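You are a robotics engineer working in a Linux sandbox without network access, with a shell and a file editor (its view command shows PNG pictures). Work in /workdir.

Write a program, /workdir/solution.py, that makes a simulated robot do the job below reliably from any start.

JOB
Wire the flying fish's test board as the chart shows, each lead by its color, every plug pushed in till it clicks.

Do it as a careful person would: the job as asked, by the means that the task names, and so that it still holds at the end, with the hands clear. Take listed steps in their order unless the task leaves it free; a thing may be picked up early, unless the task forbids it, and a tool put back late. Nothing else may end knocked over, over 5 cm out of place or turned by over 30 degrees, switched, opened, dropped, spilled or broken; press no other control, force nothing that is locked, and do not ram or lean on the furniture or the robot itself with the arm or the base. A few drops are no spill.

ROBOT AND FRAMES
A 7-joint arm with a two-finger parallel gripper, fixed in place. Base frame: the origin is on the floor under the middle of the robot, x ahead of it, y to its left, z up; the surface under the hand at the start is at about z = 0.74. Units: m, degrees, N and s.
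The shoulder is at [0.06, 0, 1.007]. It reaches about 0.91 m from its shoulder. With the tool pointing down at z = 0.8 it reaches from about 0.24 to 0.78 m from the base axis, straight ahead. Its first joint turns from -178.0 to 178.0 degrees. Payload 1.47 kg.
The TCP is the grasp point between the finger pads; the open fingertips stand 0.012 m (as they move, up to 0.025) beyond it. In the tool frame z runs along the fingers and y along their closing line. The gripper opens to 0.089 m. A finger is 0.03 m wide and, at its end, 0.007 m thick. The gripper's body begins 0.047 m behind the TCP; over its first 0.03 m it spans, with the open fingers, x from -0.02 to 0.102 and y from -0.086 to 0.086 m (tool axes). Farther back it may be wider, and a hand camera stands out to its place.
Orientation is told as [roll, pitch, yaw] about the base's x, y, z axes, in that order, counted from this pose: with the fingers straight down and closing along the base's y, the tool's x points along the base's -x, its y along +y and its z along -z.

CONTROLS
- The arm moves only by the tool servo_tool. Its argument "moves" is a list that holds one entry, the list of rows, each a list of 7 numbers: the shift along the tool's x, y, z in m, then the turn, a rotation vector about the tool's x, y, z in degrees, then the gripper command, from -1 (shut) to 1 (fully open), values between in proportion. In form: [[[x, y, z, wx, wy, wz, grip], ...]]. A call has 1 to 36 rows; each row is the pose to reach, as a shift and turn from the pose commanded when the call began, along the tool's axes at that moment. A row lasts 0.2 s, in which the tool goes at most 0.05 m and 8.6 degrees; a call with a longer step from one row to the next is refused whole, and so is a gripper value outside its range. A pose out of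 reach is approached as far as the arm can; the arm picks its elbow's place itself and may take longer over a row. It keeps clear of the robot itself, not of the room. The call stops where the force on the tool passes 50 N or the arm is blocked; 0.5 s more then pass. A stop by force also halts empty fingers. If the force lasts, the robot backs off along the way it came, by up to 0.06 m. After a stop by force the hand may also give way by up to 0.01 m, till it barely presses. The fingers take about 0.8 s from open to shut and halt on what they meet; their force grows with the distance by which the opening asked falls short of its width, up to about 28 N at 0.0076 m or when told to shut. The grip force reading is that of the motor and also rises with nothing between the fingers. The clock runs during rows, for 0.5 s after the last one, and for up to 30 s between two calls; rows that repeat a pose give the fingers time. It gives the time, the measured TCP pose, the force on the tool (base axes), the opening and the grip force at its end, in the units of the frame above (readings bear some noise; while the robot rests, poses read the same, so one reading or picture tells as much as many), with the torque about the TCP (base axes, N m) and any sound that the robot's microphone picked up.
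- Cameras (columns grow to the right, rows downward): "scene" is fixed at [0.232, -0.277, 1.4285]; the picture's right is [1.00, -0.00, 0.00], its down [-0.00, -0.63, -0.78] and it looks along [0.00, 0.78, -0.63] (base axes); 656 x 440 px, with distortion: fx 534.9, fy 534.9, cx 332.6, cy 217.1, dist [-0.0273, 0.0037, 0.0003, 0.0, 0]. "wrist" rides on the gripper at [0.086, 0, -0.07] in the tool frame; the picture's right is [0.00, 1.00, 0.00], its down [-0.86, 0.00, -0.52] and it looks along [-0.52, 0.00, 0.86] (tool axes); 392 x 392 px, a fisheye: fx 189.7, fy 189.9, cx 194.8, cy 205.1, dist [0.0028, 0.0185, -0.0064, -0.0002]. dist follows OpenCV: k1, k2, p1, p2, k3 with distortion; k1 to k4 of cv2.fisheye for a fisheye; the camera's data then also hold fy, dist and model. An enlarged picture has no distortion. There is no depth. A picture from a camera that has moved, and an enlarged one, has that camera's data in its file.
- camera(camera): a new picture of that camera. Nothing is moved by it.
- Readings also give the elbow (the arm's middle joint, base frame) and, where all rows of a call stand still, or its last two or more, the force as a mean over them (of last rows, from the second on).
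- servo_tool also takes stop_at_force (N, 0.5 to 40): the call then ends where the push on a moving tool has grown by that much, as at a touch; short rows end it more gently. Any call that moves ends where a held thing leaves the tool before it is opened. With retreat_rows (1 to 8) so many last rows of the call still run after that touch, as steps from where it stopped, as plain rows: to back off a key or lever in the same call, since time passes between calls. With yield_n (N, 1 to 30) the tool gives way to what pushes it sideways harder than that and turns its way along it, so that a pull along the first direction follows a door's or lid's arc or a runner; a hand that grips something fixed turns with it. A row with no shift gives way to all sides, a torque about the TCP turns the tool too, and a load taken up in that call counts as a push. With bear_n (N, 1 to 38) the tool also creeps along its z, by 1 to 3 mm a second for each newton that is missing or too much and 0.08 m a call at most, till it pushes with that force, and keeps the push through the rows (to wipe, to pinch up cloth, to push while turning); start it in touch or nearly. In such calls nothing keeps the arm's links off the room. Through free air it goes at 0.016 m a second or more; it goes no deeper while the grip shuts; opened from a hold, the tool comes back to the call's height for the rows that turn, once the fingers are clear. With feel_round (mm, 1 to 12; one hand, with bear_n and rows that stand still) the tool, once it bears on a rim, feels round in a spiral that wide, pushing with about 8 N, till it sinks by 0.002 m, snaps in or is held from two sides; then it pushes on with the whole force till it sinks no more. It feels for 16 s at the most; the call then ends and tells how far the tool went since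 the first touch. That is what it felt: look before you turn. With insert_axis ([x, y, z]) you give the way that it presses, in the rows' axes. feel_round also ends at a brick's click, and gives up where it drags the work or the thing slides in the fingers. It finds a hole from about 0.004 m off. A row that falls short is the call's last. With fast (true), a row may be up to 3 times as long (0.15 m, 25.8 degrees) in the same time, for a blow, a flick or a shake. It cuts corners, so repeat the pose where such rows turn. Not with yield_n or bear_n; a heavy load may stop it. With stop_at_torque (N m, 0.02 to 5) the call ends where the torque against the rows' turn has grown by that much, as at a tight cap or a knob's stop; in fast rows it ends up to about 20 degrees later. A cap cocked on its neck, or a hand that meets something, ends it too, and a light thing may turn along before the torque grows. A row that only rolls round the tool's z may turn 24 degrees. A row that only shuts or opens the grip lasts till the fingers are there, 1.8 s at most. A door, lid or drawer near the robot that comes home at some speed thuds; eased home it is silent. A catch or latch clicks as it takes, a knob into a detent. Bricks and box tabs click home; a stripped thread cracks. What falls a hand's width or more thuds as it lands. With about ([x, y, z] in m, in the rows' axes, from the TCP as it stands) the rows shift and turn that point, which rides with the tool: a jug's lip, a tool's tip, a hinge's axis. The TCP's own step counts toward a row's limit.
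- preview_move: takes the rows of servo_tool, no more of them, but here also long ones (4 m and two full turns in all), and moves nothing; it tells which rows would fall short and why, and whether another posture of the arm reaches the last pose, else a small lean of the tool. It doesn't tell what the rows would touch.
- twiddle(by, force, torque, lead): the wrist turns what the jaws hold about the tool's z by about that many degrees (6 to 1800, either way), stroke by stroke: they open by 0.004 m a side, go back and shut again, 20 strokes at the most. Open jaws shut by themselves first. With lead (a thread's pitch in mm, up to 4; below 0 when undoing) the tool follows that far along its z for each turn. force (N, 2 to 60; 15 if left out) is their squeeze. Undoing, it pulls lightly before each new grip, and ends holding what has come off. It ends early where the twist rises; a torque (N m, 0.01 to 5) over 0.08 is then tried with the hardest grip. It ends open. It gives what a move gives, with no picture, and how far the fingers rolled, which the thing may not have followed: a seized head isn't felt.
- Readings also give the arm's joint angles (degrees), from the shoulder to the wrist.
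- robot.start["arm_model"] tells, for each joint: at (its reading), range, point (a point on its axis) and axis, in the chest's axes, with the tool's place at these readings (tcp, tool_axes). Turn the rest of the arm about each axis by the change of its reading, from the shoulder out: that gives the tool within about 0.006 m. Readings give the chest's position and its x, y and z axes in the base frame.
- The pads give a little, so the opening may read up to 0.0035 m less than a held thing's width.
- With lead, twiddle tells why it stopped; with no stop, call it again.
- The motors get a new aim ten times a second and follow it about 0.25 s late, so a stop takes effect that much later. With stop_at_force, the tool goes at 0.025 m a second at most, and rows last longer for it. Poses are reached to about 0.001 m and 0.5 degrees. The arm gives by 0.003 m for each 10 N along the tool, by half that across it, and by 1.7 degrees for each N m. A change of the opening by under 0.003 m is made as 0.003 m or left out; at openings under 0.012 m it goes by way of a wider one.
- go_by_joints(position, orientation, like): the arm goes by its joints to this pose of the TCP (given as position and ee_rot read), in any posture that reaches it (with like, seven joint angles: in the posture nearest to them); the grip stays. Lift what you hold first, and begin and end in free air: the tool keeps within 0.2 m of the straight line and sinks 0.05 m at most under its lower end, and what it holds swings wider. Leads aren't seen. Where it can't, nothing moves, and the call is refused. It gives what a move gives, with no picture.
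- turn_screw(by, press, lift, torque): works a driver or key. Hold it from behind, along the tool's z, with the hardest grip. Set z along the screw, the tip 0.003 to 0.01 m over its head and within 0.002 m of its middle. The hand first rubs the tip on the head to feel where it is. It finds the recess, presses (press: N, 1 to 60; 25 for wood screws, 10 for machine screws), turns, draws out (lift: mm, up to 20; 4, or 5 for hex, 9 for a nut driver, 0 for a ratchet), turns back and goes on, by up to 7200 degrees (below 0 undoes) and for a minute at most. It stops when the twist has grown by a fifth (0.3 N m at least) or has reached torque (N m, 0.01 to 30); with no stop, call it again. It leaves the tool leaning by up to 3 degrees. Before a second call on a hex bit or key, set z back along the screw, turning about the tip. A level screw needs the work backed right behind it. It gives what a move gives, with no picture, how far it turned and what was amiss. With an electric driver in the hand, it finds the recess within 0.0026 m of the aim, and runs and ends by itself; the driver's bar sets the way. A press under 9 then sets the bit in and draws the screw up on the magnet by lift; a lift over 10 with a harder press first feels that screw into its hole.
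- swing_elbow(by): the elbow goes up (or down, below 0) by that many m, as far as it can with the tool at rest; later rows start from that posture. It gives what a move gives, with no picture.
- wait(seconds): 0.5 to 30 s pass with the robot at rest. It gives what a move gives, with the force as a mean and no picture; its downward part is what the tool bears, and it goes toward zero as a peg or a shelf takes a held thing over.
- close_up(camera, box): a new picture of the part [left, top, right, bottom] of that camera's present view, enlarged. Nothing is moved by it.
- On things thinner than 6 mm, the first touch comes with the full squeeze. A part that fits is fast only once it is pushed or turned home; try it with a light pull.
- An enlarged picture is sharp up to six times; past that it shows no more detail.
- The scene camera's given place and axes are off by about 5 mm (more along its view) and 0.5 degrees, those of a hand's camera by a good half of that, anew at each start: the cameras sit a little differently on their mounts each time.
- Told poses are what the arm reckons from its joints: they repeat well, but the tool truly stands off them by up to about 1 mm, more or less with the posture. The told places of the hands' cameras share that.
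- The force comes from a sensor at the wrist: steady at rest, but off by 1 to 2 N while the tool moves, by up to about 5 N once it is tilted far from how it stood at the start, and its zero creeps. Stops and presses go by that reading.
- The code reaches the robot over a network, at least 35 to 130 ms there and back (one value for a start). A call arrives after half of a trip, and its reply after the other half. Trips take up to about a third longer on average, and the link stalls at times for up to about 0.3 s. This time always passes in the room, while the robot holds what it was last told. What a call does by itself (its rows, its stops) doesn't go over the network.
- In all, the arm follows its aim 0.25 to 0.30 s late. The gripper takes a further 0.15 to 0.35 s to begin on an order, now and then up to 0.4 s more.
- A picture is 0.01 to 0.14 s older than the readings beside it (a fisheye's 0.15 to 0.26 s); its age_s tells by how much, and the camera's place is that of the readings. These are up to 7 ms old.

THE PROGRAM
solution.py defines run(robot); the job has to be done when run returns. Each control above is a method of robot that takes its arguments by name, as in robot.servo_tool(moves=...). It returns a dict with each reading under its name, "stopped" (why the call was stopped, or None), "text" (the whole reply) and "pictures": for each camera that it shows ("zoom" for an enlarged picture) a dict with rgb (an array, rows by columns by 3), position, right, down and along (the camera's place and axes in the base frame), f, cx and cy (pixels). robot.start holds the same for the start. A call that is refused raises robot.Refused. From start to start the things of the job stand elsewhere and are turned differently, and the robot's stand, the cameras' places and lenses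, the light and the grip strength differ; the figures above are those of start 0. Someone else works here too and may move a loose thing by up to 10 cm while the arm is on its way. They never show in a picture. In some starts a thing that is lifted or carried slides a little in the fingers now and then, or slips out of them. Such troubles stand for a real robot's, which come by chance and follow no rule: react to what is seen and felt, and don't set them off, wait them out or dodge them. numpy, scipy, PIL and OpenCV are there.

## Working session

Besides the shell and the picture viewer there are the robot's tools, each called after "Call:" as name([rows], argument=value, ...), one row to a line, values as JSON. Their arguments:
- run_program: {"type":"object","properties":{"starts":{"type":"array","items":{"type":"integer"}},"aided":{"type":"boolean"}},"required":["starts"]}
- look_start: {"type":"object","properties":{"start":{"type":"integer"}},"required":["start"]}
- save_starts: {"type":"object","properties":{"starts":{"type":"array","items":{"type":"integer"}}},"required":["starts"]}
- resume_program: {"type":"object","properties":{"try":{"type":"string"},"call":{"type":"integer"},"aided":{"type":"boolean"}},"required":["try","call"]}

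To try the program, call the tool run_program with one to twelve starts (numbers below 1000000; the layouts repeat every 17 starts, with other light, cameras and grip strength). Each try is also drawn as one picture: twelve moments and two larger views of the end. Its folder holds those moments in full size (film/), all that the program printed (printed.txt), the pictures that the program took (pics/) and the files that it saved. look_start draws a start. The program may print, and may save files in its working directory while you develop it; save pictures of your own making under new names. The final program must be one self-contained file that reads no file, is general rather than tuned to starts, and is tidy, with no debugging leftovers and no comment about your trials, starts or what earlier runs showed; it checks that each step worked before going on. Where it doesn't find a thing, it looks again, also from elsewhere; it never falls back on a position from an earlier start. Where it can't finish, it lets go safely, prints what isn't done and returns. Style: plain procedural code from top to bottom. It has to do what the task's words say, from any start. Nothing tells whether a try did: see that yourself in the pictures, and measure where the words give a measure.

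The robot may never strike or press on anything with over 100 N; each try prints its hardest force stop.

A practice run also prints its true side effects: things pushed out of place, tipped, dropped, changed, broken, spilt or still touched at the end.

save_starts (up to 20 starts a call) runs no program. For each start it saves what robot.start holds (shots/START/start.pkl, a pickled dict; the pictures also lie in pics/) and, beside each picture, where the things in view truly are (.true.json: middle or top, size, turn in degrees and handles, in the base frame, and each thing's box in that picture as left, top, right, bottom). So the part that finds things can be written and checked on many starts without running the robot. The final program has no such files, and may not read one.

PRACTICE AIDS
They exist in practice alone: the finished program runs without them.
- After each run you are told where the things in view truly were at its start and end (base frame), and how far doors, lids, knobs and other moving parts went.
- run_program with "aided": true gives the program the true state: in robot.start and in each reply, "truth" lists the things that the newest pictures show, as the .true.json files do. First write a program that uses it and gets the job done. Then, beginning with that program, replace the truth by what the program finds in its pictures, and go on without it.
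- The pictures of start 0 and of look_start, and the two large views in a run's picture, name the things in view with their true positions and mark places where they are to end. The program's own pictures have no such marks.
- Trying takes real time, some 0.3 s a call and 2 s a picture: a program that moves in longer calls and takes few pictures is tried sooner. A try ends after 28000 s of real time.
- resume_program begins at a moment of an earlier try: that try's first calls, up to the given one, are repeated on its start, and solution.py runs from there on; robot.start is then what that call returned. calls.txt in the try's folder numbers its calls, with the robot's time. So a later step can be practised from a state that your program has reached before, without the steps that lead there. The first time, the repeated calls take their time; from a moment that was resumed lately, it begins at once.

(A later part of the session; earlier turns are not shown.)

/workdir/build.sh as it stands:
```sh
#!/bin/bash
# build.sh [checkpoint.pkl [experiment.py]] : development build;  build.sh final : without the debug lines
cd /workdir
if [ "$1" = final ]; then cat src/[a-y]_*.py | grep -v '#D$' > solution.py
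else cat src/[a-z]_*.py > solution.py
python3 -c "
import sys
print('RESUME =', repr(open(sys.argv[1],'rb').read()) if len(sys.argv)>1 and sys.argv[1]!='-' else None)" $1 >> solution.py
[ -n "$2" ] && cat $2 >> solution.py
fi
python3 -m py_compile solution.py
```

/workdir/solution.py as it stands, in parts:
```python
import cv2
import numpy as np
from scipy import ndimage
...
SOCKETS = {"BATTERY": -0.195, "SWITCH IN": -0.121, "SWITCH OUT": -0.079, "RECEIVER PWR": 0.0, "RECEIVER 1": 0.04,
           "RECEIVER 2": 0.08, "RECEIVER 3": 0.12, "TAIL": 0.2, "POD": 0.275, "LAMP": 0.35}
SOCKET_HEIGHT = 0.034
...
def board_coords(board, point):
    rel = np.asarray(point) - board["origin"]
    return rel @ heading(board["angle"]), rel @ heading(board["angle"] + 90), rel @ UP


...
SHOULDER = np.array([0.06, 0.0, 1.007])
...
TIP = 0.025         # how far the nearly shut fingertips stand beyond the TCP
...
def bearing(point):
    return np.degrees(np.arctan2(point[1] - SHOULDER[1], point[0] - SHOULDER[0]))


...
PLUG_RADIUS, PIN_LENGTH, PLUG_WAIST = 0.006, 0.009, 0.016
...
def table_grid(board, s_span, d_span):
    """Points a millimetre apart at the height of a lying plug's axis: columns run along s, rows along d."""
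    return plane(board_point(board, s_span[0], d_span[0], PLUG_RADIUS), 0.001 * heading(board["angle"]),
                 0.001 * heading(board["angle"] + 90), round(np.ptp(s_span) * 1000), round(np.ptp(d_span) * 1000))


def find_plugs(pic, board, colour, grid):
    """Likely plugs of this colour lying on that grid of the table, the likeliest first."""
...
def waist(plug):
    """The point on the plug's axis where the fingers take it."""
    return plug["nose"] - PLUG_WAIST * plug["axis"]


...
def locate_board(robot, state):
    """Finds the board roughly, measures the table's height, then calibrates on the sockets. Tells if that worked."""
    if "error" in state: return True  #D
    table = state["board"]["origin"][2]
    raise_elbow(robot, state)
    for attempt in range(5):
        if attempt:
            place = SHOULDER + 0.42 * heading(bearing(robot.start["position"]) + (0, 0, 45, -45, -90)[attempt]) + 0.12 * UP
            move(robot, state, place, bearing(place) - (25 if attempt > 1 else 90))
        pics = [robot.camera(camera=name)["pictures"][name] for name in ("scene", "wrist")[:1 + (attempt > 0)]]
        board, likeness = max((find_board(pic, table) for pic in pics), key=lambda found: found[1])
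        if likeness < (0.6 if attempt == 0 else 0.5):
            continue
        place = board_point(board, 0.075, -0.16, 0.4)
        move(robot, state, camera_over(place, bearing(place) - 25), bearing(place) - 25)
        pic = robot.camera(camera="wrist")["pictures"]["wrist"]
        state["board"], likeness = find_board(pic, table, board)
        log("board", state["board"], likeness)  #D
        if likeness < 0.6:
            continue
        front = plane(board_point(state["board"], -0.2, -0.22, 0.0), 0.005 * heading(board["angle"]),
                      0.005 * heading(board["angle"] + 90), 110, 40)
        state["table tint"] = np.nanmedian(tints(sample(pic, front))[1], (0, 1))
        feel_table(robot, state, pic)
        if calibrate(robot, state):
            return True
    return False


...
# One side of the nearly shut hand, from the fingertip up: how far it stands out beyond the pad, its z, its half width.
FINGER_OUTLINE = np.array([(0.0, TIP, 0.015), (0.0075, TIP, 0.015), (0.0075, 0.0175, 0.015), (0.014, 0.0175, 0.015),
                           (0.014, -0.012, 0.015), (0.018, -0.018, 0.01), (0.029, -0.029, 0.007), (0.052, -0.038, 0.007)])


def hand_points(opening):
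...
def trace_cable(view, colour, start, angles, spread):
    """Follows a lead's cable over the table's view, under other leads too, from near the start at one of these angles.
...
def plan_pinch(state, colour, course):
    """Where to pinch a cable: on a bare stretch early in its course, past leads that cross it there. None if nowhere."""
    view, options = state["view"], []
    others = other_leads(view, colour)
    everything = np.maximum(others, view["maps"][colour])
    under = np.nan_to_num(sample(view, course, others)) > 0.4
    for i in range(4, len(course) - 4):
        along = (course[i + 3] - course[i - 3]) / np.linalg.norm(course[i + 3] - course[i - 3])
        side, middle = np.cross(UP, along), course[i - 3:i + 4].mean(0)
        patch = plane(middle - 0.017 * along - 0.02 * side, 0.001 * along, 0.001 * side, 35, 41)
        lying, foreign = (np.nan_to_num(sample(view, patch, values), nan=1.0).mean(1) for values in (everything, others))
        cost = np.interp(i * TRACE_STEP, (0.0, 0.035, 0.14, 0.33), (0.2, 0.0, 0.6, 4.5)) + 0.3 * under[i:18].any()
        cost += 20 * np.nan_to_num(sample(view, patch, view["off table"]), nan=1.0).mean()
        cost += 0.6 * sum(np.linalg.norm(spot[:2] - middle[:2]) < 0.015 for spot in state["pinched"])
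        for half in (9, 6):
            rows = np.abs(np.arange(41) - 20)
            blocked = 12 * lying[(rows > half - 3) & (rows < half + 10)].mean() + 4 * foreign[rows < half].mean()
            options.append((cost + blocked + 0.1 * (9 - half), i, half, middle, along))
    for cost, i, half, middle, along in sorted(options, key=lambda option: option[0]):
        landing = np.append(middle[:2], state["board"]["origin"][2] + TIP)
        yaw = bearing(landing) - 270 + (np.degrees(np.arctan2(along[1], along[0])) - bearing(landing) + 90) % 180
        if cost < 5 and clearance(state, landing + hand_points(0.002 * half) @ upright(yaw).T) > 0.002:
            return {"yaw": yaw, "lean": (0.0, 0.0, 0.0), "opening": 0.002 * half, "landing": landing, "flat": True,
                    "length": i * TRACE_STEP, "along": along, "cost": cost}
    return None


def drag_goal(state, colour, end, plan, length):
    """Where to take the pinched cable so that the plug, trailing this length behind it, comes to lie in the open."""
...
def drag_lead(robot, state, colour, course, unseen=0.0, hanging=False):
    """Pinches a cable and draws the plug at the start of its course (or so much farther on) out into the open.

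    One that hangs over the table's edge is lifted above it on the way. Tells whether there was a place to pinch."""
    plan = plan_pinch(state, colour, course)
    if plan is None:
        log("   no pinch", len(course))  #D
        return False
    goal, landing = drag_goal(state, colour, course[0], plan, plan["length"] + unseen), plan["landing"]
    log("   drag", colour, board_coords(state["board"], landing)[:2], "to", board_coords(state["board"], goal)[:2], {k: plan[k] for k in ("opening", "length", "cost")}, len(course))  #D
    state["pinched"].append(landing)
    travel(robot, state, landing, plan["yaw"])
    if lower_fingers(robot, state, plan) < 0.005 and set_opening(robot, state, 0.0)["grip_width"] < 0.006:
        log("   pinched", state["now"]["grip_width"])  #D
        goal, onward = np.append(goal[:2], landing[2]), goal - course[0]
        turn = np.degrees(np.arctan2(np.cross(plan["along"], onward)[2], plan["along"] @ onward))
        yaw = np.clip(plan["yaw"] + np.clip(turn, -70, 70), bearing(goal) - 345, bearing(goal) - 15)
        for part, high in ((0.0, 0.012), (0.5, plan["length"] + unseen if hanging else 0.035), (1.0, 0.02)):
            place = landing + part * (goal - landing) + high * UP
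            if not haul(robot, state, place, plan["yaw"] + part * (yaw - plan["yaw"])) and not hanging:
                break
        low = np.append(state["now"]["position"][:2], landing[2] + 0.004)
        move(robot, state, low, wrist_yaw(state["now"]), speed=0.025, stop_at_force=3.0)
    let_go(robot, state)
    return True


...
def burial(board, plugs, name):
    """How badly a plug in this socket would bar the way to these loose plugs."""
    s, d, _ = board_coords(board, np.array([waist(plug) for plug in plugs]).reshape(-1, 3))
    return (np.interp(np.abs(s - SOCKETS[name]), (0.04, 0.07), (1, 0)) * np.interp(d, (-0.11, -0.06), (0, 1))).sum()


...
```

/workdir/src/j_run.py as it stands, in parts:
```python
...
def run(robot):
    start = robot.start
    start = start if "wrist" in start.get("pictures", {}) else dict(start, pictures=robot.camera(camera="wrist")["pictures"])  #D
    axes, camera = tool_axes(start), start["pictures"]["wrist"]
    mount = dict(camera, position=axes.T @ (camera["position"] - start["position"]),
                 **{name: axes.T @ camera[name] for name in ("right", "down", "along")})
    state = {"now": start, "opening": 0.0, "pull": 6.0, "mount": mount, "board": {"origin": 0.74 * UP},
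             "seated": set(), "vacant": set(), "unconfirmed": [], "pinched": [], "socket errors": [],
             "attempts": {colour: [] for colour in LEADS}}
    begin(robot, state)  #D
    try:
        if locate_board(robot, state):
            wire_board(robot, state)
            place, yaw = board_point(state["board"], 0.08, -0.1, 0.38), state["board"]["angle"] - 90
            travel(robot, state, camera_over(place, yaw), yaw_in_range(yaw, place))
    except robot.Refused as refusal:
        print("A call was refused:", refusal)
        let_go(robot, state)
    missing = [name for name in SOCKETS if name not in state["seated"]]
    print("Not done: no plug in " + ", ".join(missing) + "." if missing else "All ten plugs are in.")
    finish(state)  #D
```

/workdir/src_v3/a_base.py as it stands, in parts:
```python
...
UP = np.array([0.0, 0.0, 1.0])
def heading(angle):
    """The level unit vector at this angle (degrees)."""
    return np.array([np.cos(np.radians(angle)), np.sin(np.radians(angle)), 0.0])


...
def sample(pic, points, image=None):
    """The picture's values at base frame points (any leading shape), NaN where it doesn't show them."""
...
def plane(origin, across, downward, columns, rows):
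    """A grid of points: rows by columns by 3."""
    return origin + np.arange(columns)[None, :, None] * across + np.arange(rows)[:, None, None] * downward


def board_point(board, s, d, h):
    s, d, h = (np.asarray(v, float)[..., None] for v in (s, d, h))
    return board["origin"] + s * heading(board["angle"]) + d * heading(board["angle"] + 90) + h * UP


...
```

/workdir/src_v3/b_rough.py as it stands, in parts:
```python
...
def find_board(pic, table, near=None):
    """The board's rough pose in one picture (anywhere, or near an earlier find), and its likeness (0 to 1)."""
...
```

```bash
cd /workdir && cp -r src src_v4 && ls runs/019_start65/cp*.pkl | tr '\n' ' '; echo; head -12 runs/022_start65/log.txt | cut -c1-200; head -3 runs/022_start65/calls.txt | cut -c1-200; cat tmp/x2.py; cat tmp/lg.sh
```

```text
runs/019_start65/cp128.pkl runs/019_start65/cp166.pkl runs/019_start65/cp189.pkl runs/019_start65/cp212.pkl runs/019_start65/cp236.pkl runs/019_start65/cp26.pkl runs/019_start65/cp261.pkl runs/019_start65/cp284.pkl runs/019_start65/cp307.pkl runs/019_start65/cp335.pkl runs/019_start65/cp370.pkl runs/019_start65/cp394.pkl runs/019_start65/cp413.pkl runs/019_start65/cp436.pkl runs/019_start65/cp462.pkl runs/019_start65/cp501.pkl runs/019_start65/cp538.pkl runs/019_start65/cp565.pkl runs/019_start65/cp603.pkl runs/019_start65/cp627.pkl runs/019_start65/cp65.pkl runs/019_start65/cp650.pkl runs/019_start65/cp668.pkl runs/019_start65/cp707.pkl runs/019_start65/cp730.pkl runs/019_start65/cp748.pkl runs/019_start65/cp99.pkl 
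 1287 c708 checkpoint
 1295 c714    found red [1.392 0.801]
 1295 c714    EDGE red 47
 1295 c714    drag red [0.0135 -0.2121] to [0.3700 -0.0900] {opening:0.0180, length:0.0360, cost:0.0057} 47
 1306 c719    down [-0.0005 0.0005 0.0009] True [-0.700 0.6000 0.900] 0.0005
 1308 c720    pinched 0.0019
 1351 c729 checkpoint
 1359 c735    found red [1.457 1.443 0.877 0.845 0.834]
 1359 c735    option red BATTERY [0.2340 -0.1449] score 1.457 risk 10.1 cost 99.7
 1359 c735    option red SWITCH IN [0.3171 -0.0405] score 1.443 risk 5.8 cost 40.6
 1359 c735 TAKE red SWITCH IN 5.8
 1367 c739    fit red [0.3030 -0.0471 0.0057] [-0.962 0.2738 -0.0165] score 1.448 filled 1.000 [0.5277 0.3129] err [-0.0001 0.0006 -0.0007] tilt 90
1 0.1 s camera
2 4.0 s servo_tool
3 4.1 s camera

# development only: the fingers open for a moment at chosen points of a carry
_haul = haul
FAULT = {"rng": None, "n": 0}
def haul(robot, state, target, yaw, lean=(0.0, 0.0, 0.0)):
    if FAULT["rng"] is None: FAULT["rng"] = np.random.default_rng(int(abs(state["board"]["origin"][0]) * 1e6) % 1000)
    rng = FAULT["rng"]
    if state["opening"] == 0 and holding(state) and FAULT["n"] < 7 and rng.random() < 0.13:
        FAULT["n"] += 1
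        mid = np.array(state["now"]["position"]) + rng.uniform(0.3, 1) * (np.asarray(target) - state["now"]["position"])
        _haul(robot, state, mid, yaw, lean)
        set_opening(robot, state, 0.018); robot.wait(seconds=0.5); set_opening(robot, state, 0.0)
        log("   FAULT", board_coords(state["board"], state["now"]["position"]), state["now"]["grip_width"])
    return _haul(robot, state, target, yaw, lean)
#!/bin/bash
grep -v -e option -e ' step ' -e checkpoint -e ' found ' -e ' width 0.012' runs/$1/log.txt | sed 's/stopped in row \([0-9]*\): the force on the tool changed by as much as was asked; the commanded pose now lies on the row.s line, as far along as the tool got/TOUCH\1/; s/score [0-9.]* //; s/filled 1.000 //; s/0\.0000/0/g; s/000\b//g; s/ tilt 90//' | grep -v 'down \[-\?0\(.000[0-9]\)\? -\?0\(.000[0-9]\)\? -\?0\(.000[0-9]\)\?\]' | cut -c7- | sed 's/  */ /g' | cut -c1-${2:-170}
```

View /workdir/start0/pics/000_scene.png

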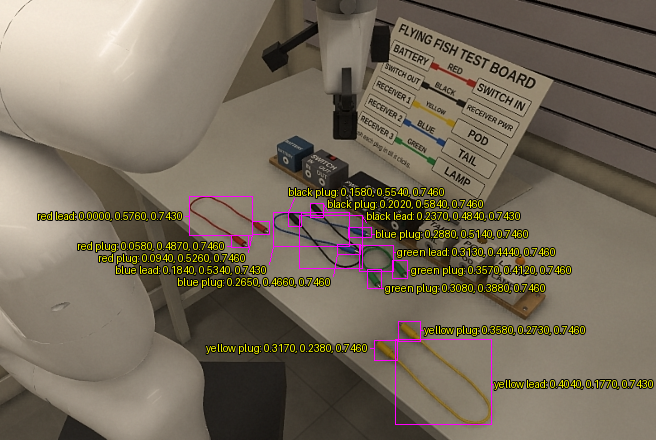

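```bash
cd /workdir && ls shots | tr '\n' ' '; ls shots/5 shots/5/pics; cat > tmp/charts.py <<'E'
import pickle, numpy as np, cv2, sys
src = "".join(open(f"/workdir/src/{n}.py").read() for n in ("a_base","b_rough"))
exec(src)
tiles=[]
ids=[int(a) for a in sys.argv[1:]]
for n in ids:
    st=pickle.load(open(f"/workdir/shots/{n}/start.pkl","rb"))
    pic=st["pictures"]["scene"]
    b,l=find_board(pic,0.74)
    # upright plane just behind the board
    cell=0.0012
    g=plane(board_point(b,-0.16,0.13,0.33),cell*heading(b["angle"]),-cell*UP,400,290)
    t=np.nan_to_num(sample(pic,g)); t=np.clip(t/np.percentile(t,95)*235,0,255).astype(np.uint8)
    cv2.putText(t,f"{n} {l:.2f}",(4,14),0,0.5,(255,0,255),1)
    tiles.append(t)
while len(tiles)%4: tiles.append(np.zeros_like(tiles[0]))
m=np.vstack([np.hstack(tiles[i:i+4]) for i in range(0,len(tiles),4)])
cv2.imwrite("/workdir/tmp/o.png",m[...,::-1])
E
python3 tmp/charts.py $(seq 0 19)
```

```text
0 1 10 11 12 13 14 15 16 17 18 19 2 20 21 22 23 24 25 26 27 28 29 3 30 31 32 33 34 35 36 4 5 6 7 8 9 shots/5:
pics
start.pkl

shots/5/pics:
000_scene.json
000_scene.png
000_scene.true.json
000_wrist.json
000_wrist.png
000_wrist.true.json
```

View /workdir/tmp/o.png

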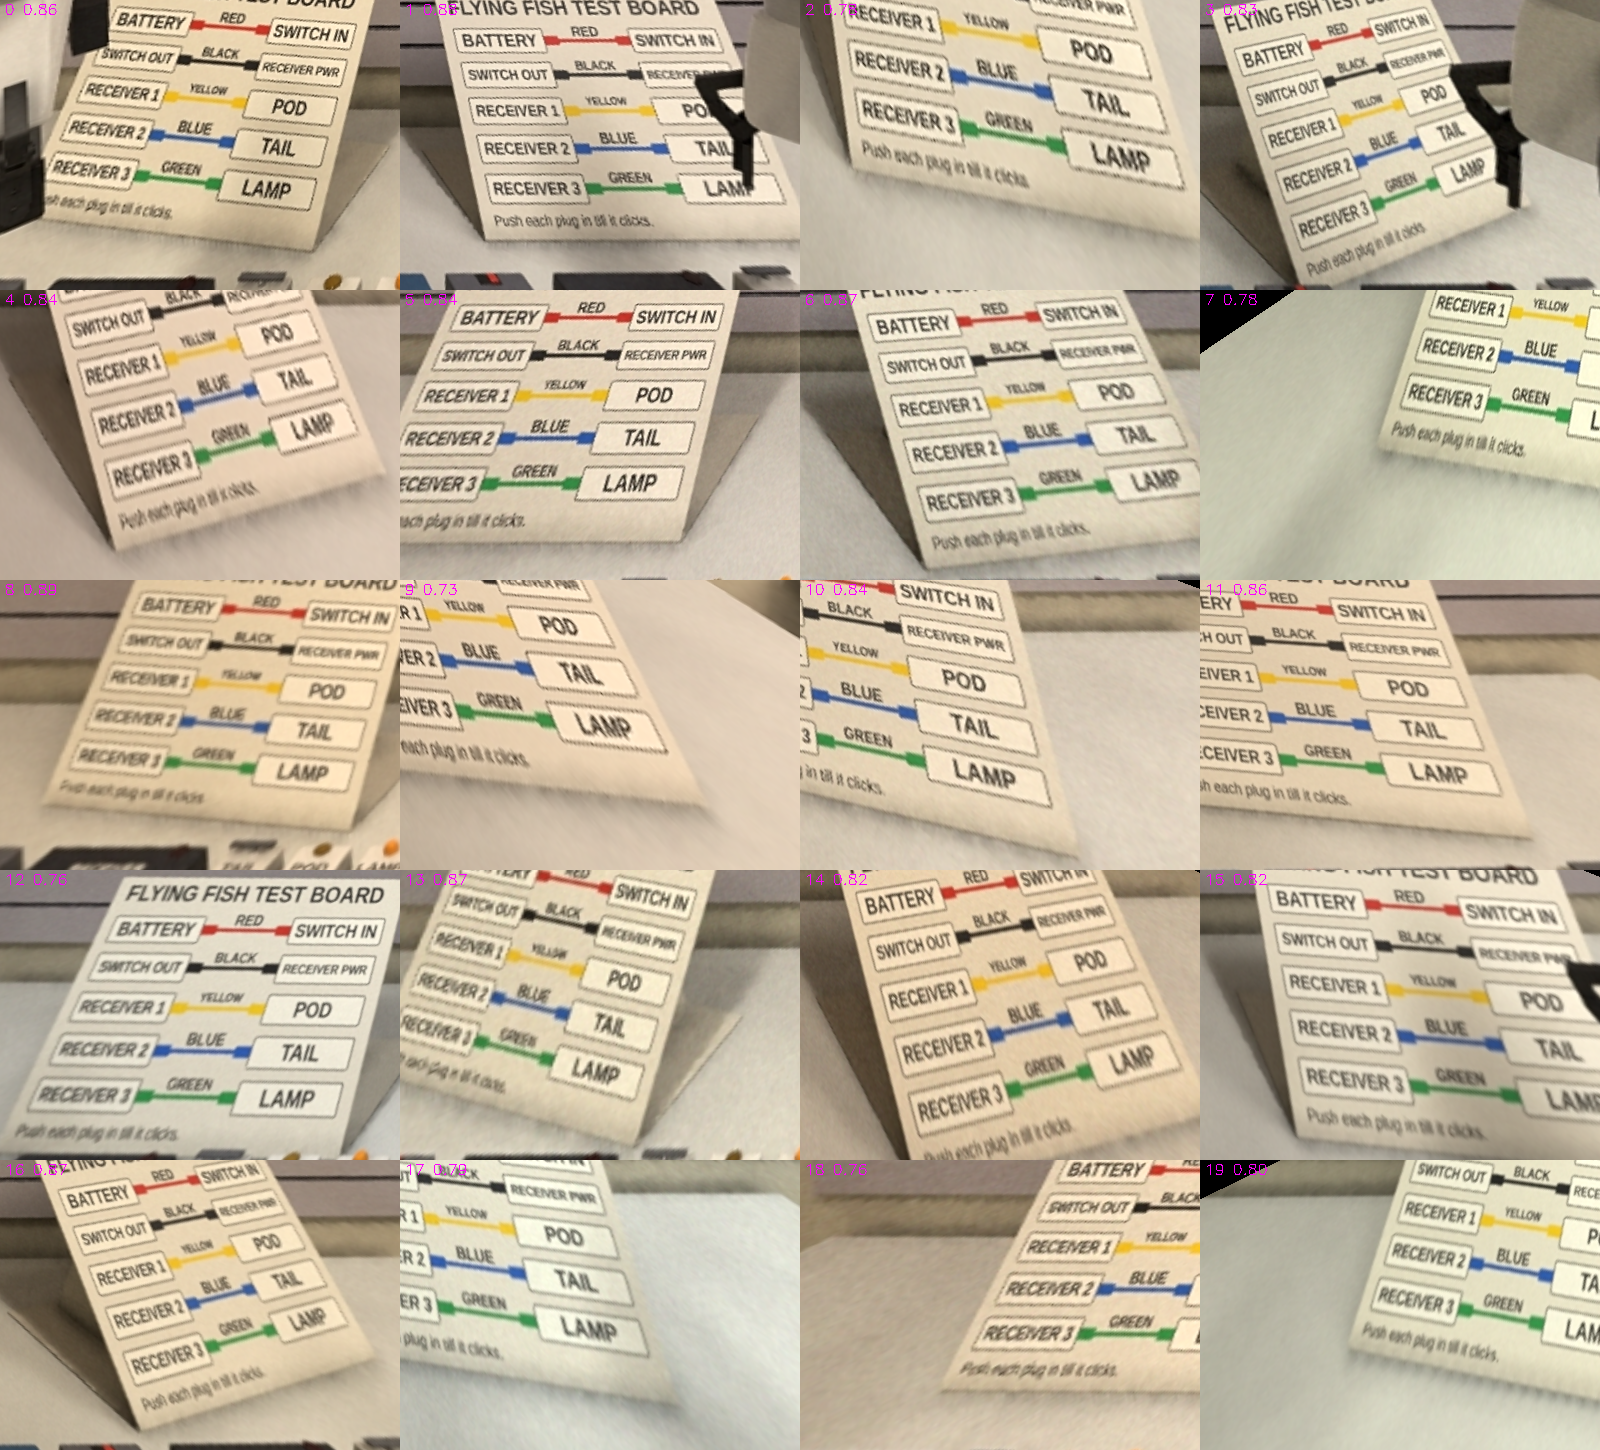

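```bash
cd /workdir && cat > tmp/faces.py <<'E'
import pickle, numpy as np, cv2, sys
src = "".join(open(f"/workdir/src/{n}.py").read() for n in ("a_base","b_rough"))
exec(src)
tiles=[]
ids=[int(a) for a in sys.argv[1:]]
for n in ids:
    st=pickle.load(open(f"/workdir/shots/{n}/start.pkl","rb"))
    pic=st["pictures"]["scene"]
    b,l=find_board(pic,0.74)
    cell=0.0009
    g=plane(board_point(b,-0.25,0.0,0.1),cell*heading(b["angle"]),-cell*UP,740,110)
    t=np.nan_to_num(sample(pic,g)); t=np.clip(t/np.percentile(t,95)*235,0,255).astype(np.uint8)
    cv2.putText(t,f"{n}",(4,14),0,0.5,(255,0,255),1)
    tiles.append(t)
m=np.vstack([np.hstack(tiles[i:i+2]) for i in range(0,len(tiles),2)])
cv2.imwrite("/workdir/tmp/o.png",m[...,::-1])
E
python3 tmp/faces.py $(seq 0 19)
```

```text
(no output)
```

View /workdir/tmp/o.png

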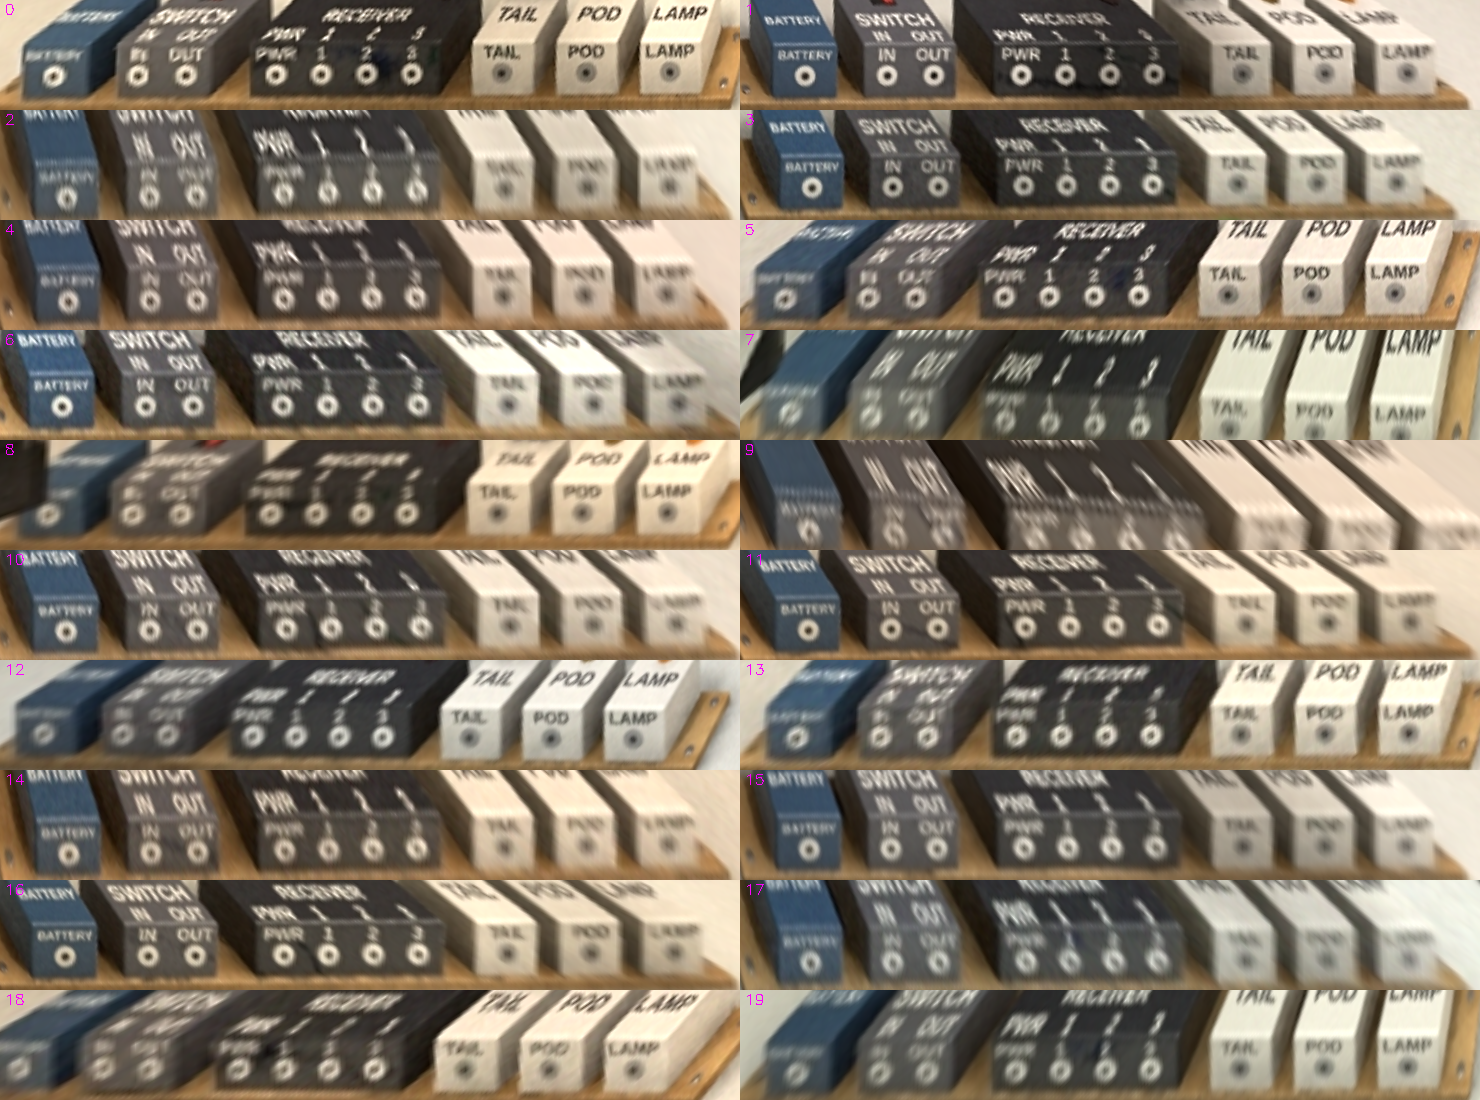

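```bash
cd /workdir && cat src/[a-y]_*.py | grep -v '#D$' | awk 'length>120 {print length": "$0}'; python3 -m pyflakes --version 2>/dev/null; python3 -m pycodestyle --version 2>/dev/null
```

```text
122:     return {**pic, "per metre": 1000 * per_mm, "maps": {colour: seen.astype(np.float32) for colour, seen in maps.items()}}
121:     Leeway: how far its waist may lie off along, across and up (m), and how far it may be turned and tipped (degrees)."""
123:             inner, outer = (sample(pic, noses[:, None] + (points + way * gap * normals) @ turns.transpose(0, 2, 1), smooth)
122:     inside = plane(best["nose"] - 0.002 * best["axis"] - 0.003 * frame[1], -0.002 * best["axis"], 0.003 * frame[1], 12, 3)
123:             place = SHOULDER + 0.42 * heading(bearing(robot.start["position"]) + (0, 0, 45, -45, -90)[attempt]) + 0.12 * UP
121:             body = sample(pic, guess["nose"] - np.linspace(0.006, 0.02, 8)[:, None] * inward, pic["maps"][colour]).mean()
122:                            (0.014, -0.012, 0.015), (0.018, -0.018, 0.01), (0.029, -0.029, 0.007), (0.052, -0.038, 0.007)])
125:     blocks += [(SOCKETS[name] - 0.006, SOCKETS[name] + 0.006, -0.04, 0.0, SOCKET_HEIGHT + 0.006) for name in state["seated"]]
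122:     for seen in find_plugs(pics[1], board, plug["colour"], table_grid(board, (s - 0.07, s + 0.07), (d - 0.07, d + 0.07))):
121:     """Takes the held plug before its socket, sees how it lies in the fingers and pushes it home. Tells if it clicked."""
122:     """How much of the table round each pixel of its view is taken by other leads, or isn't known to be there (0 to 1)."""
124:         scores = (scores[:, None] + np.minimum(np.nan_to_num(gains, nan=-1.0), 1 - 1.2 * again) - (turns / 36) ** 2).ravel()
121:     """Where to pinch a cable: on a bare stretch early in its course, past leads that cross it there. None if nowhere."""
121:         lying, foreign = (np.nan_to_num(sample(view, patch, values), nan=1.0).mean(1) for values in (everything, others))
121:             cost -= np.interp(np.nan_to_num(sample(view, waist(plug), view["margin"]), nan=1.0), (0.015, 0.025), (90, 0))
136:                 cost += 50 * max(burial(board, [other], name), np.interp(board_coords(board, other["nose"])[1], (-0.07, -0.03), (0, 1)))
123:             course = trace_cable(view, colour, view["grid"].reshape(-1, 3)[at_edge.argmax()], np.arange(0, 360, 20), 0.003)
```

```bash
cd /workdir && cat > tmp/tidy.py <<'E'
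def sub(name, old, new):
    p = f"/workdir/src/{name}.py"; t = open(p).read()
    assert t.count(old) == 1, (name, old, t.count(old))
    open(p, "w").write(t.replace(old, new))

sub("a_base", "import cv2\n", '''"""Wires the flying fish's test board: five leads, ten plugs, each pushed into its socket till it clicks.

The board is found in the pictures, and the wrist camera is calibrated on its sockets. Then, plug by plug: look the
table over, pick the plug that lies best, drag it clear if other cables cover it, grip it, see how it sits in the
fingers, and push it home by feel. Each look over the table also checks the plugs that are in already.
"""
import cv2
''')
sub("e_see", '''    return {**pic, "per metre": 1000 * per_mm, "maps": {colour: seen.astype(np.float32) for colour, seen in maps.items()}}
''', '''    maps = {colour: values.astype(np.float32) for colour, values in maps.items()}
    return {**pic, "per metre": 1000 * per_mm, "maps": maps}
''')
sub("e_see", "how far its waist may lie off along, across and up (m), and how far it may be turned and tipped (degrees).",
    "how far its waist may lie off along, across and up (m), and it may be turned and tipped (degrees).")
sub("e_see", '''            inner, outer = (sample(pic, noses[:, None] + (points + way * gap * normals) @ turns.transpose(0, 2, 1), smooth)
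                            for way in (-1, 1))
''', '''            rims = ((points + way * gap * normals) @ turns.transpose(0, 2, 1) for way in (-1, 1))
            inner, outer = (sample(pic, noses[:, None] + rim, smooth) for rim in rims)
''')
sub("e_see", '''    inside = plane(best["nose"] - 0.002 * best["axis"] - 0.003 * frame[1], -0.002 * best["axis"], 0.003 * frame[1], 12, 3)
''', '''    backward, across = -0.002 * best["axis"], 0.003 * frame[1]
    inside = plane(best["nose"] + backward - across, backward, across, 12, 3)
''')
sub("f_look", '''    for attempt in range(5):
        if attempt:
            place = SHOULDER + 0.42 * heading(bearing(robot.start["position"]) + (0, 0, 45, -45, -90)[attempt]) + 0.12 * UP
''', '''    for attempt, swing in enumerate((0, 0, 45, -45, -90)):
        if attempt:
            place = SHOULDER + 0.42 * heading(bearing(robot.start["position"]) + swing) + 0.12 * UP
''')
sub("f_look", '''            body = sample(pic, guess["nose"] - np.linspace(0.006, 0.02, 8)[:, None] * inward, pic["maps"][colour]).mean()
''', '''            spine = guess["nose"] - np.linspace(0.006, 0.02, 8)[:, None] * inward
            body = sample(pic, spine, pic["maps"][colour]).mean()
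''')
sub("g_pick", '''FINGER_OUTLINE = np.array([(0.0, TIP, 0.015), (0.0075, TIP, 0.015), (0.0075, 0.0175, 0.015), (0.014, 0.0175, 0.015),
                           (0.014, -0.012, 0.015), (0.018, -0.018, 0.01), (0.029, -0.029, 0.007), (0.052, -0.038, 0.007)])
''', '''FINGER_OUTLINE = np.array([(0.0, TIP, 0.015), (0.0075, TIP, 0.015), (0.0075, 0.0175, 0.015),
                           (0.014, 0.0175, 0.015), (0.014, -0.012, 0.015), (0.018, -0.018, 0.01),
                           (0.029, -0.029, 0.007), (0.052, -0.038, 0.007)])
''')
sub("g_pick", '''    blocks += [(SOCKETS[name] - 0.006, SOCKETS[name] + 0.006, -0.04, 0.0, SOCKET_HEIGHT + 0.006) for name in state["seated"]]
''', '''    blocks += [(SOCKETS[name] - PLUG_RADIUS, SOCKETS[name] + PLUG_RADIUS, -0.04, 0.0, SOCKET_HEIGHT + PLUG_RADIUS)
               for name in state["seated"]]
''')
sub("g_pick", '''    for seen in find_plugs(pics[1], board, plug["colour"], table_grid(board, (s - 0.07, s + 0.07), (d - 0.07, d + 0.07))):
''', '''    grid = table_grid(board, (s - 0.07, s + 0.07), (d - 0.07, d + 0.07))
    for seen in find_plugs(pics[1], board, plug["colour"], grid):
''')
sub("h_plug", "Takes the held plug before its socket, sees how it lies in the fingers and pushes it home. Tells if it clicked.",
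    "Takes the held plug to its socket, sees how it lies in the fingers and pushes it home. Tells if it clicked.")
sub("h_plug", "How much of the table round each pixel of its view is taken by other leads, or isn't known to be there (0 to 1).",
    "How much of the room round each pixel of the table's view is taken by other leads or off the table (0 to 1).")
sub("i_drag", '''        scores = (scores[:, None] + np.minimum(np.nan_to_num(gains, nan=-1.0), 1 - 1.2 * again) - (turns / 36) ** 2).ravel()
''', '''        gains = np.minimum(np.nan_to_num(gains, nan=-1.0), 1 - 1.2 * again)
        scores = (scores[:, None] + gains - (turns / 36) ** 2).ravel()
''')
sub("i_drag", "Where to pinch a cable: on a bare stretch early in its course, past leads that cross it there. None if nowhere.",
    "Where to pinch a cable: on a bare stretch early in its course, past leads that cross it there. Or None.")
sub("i_drag", '''        lying, foreign = (np.nan_to_num(sample(view, patch, values), nan=1.0).mean(1) for values in (everything, others))
''', '''        lying, foreign, brink = (np.nan_to_num(sample(view, patch, values), nan=1.0).mean(1)
                                 for values in (everything, others, view["off table"]))
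''')
sub("i_drag", '''        cost += 20 * np.nan_to_num(sample(view, patch, view["off table"]), nan=1.0).mean()
        cost += 0.6 * sum(''', '''        cost += 20 * brink.mean() + 0.6 * sum(''')
sub("i_drag", '''drag_goal(state, colour, course[0], plan, plan["length"] + unseen), plan["landing"]''',
    '''drag_goal(state, colour, course[0], plan, plan["length"] + min(unseen, 0.1)), plan["landing"]''')
sub("j_run", '''            cost -= np.interp(np.nan_to_num(sample(view, waist(plug), view["margin"]), nan=1.0), (0.015, 0.025), (90, 0))
''', '''            margin = np.nan_to_num(sample(view, waist(plug), view["margin"]), nan=1.0)
            cost -= np.interp(margin, (0.015, 0.025), (90, 0))
''')
sub("j_run", '''                cost += 50 * max(burial(board, [other], name), np.interp(board_coords(board, other["nose"])[1], (-0.07, -0.03), (0, 1)))
''', '''                near_board = np.interp(board_coords(board, other["nose"])[1], (-0.07, -0.03), (0, 1))
                cost += 50 * max(burial(board, [other], name), near_board)
''')
sub("j_run", '''            course = trace_cable(view, colour, view["grid"].reshape(-1, 3)[at_edge.argmax()], np.arange(0, 360, 20), 0.003)
''', '''            crossing = view["grid"].reshape(-1, 3)[at_edge.argmax()]
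            course = trace_cable(view, colour, crossing, np.arange(0, 360, 20), 0.003)
''')
E
python3 tmp/tidy.py && ./build.sh final && awk 'length>120 {print length": "$0}' solution.py; wc -l solution.py; grep -n -e 'log(' -e 'dump(' -e '#D' solution.py; ./build.sh runs/019_start65/cp707.pkl
```

```text
121:         cost += 20 * brink.mean() + 0.6 * sum(np.linalg.norm(spot[:2] - middle[:2]) < 0.015 for spot in state["pinched"])
1152 solution.py
96:    logs = np.log(cv2.GaussianBlur(pic["rgb"].astype(np.float32), (0, 0), 1.0) + 5)
285:# Each lead's tint against the table: log(red / green), and log(red and green / blue).
297:    logs = np.log(rgb + 4.0)
505:        return np.nan_to_num(np.ptp(np.log(patch + 4), axis=(0, 1)).max(), nan=9.0)
```

```bash
cd /workdir && python3 - <<'E'
p="src/i_drag.py"; t=open(p).read()
old='''        cost += 20 * brink.mean() + 0.6 * sum(np.linalg.norm(spot[:2] - middle[:2]) < 0.015 for spot in state["pinched"])
'''
new='''        cost += 20 * brink.mean()
        cost += 0.6 * sum(np.linalg.norm(spot[:2] - middle[:2]) < 0.015 for spot in state["pinched"])
'''
assert old in t
open(p,"w").write(t.replace(old,new))
E
./build.sh runs/019_start65/cp707.pkl
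```

```text
(no output)
```

Call:
resume_program(try="019_start65", call=707, aided=true)

```text
start 65: the program ran to its end; ended at 1534 s after 135 calls; force stops 0; side effects: none; picture: runs/023_start65/film.png
truly, at the start (base frame, m): red lead middle [0.123, 0.611, 0.743]; red plug middle [0.144, 0.52, 0.746], turned -171.0 degrees; red plug middle [0.197, 0.528, 0.746], turned -171.0 degrees; black lead middle [0.236, 0.613, 0.743]; black plug middle [0.135, 0.644, 0.746], turned 58.0 degrees; black plug middle [0.163, 0.69, 0.746], turned 58.0 degrees; yellow lead middle [0.493, 0.26, 0.743]; yellow plug middle [0.391, 0.267, 0.746], turned 78.0 degrees; yellow plug middle [0.402, 0.319, 0.746], turned 78.0 degrees; blue lead middle [0.235, 0.522, 0.743]; blue plug middle [0.328, 0.471, 0.746], turned -104.0 degrees; blue plug middle [0.341, 0.524, 0.746], turned -104.0 degrees; green lead middle [0.397, 0.379, 0.743]; green plug middle [0.471, 0.302, 0.746], turned -122.0 degrees; green plug middle [0.499, 0.348, 0.746], turned -122.0 degrees
truly, at the end (base frame, m): red lead middle [0.218, 0.643, 0.768]; red plug middle [0.192, 0.715, 0.774], turned -45.0 degrees; red plug middle [0.244, 0.663, 0.774], turned -46.0 degrees; black lead middle [0.275, 0.533, 0.768]; black plug middle [0.273, 0.632, 0.775], turned -42.0 degrees; black plug middle [0.33, 0.577, 0.774], turned -46.0 degrees; yellow lead middle [0.383, 0.409, 0.759]; yellow plug middle [0.358, 0.549, 0.774], turned -45.0 degrees; yellow plug middle [0.524, 0.383, 0.773], turned -46.0 degrees; blue lead middle [0.352, 0.418, 0.754]; blue plug middle [0.47, 0.436, 0.774], turned -46.0 degrees; blue plug middle [0.386, 0.521, 0.774], turned -45.0 degrees;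 green lead middle [0.444, 0.35, 0.757]; green plug middle [0.577, 0.33, 0.774], turned -46.0 degrees; green plug middle [0.415, 0.492, 0.774], turned -44.0 degrees
All ten plugs are in.
failed attempts 9 drags 9
```

```bash
cd /workdir && bash tmp/lg.sh 023_start65 150; ./build.sh
```

```text
c714 EDGE red 56
c714 drag red [0.0146 -0.2141] to [-0.1 -0.0800] {opening:0.0180, length:0.0360, cost:0.0057} 56
c720 pinched 0.0019
c735 TAKE red BATTERY 0
c739 fit red [-0.0601 -0.1462 0.0061] [-0.928 -0.3723 -0.0143] [0.5759 0.3271] err [-0.0003 0.0011 -0.0003]
c739 plan {risk:0, yaw:21.9, lean:[0 0 0], opening:0.0220, flat:True, off:[0 0 0]}
c748 swung [88.9 51.4 -10.5 66.6 9.1 62.6 33.2] [0.0552 -0.0088 0.0238]
c749 in hand [19.6 0.3578 19.4] tip 0.811 edges 0.5719 gap 0.2979 err [-0.0016 -0.0002 0.0003]
c766 CLICK BATTERY [-0.2147 0.734 0.2243]
c776 socket SWITCH OUT True -0.0023 0.5190 0.4134
c776 TAKE red SWITCH IN 2.8
c780 fit red [-0.1106 -0.0698 0.0066] [-0.997 0.0688 -0.0335] [0.5032 0.3200] err [-0.0001 0.0013 0.0005]
c780 plan {risk:5.9, yaw:-3.9, lean:[0 0 0], opening:0.0220, flat:True, off:[0.0060 -0 0.0002]}
c784 down [0.0002 0.0003 0.0055] True [0.1 0.6 1.800] -0.0002
c788 FAILED
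c794 socket SWITCH OUT True -0.0025 0.4469 0.3426
c794 TAKE red SWITCH IN 9.8
c798 fit red [-0.1106 -0.0697 0.0054] [-0.997 0.0692 -0.0276] [0.5486 0.3259] err [0 0.0003 -0.0008]
c798 plan {risk:10.8, yaw:-4.0, lean:[0 0 0], opening:0.0220, flat:True, off:[0.0180 0 0.0005]}
c804 slid [0.0002 0.0005 -0.0002] False [-0.700 0.6 0.800]
c810 swung [90.0 42.3 -17.2 83.8 14.0 55.7 24.0] [0.0380 -0.0100 0.0138]
c811 in hand [20.0 0.3810 19.4] tip 0.3585 edges 0.5947 gap 0.5304 err [-0.0024 -0.0003 0]
c831 CLICK SWITCH IN [-0.1575 0.931 1.831]
```

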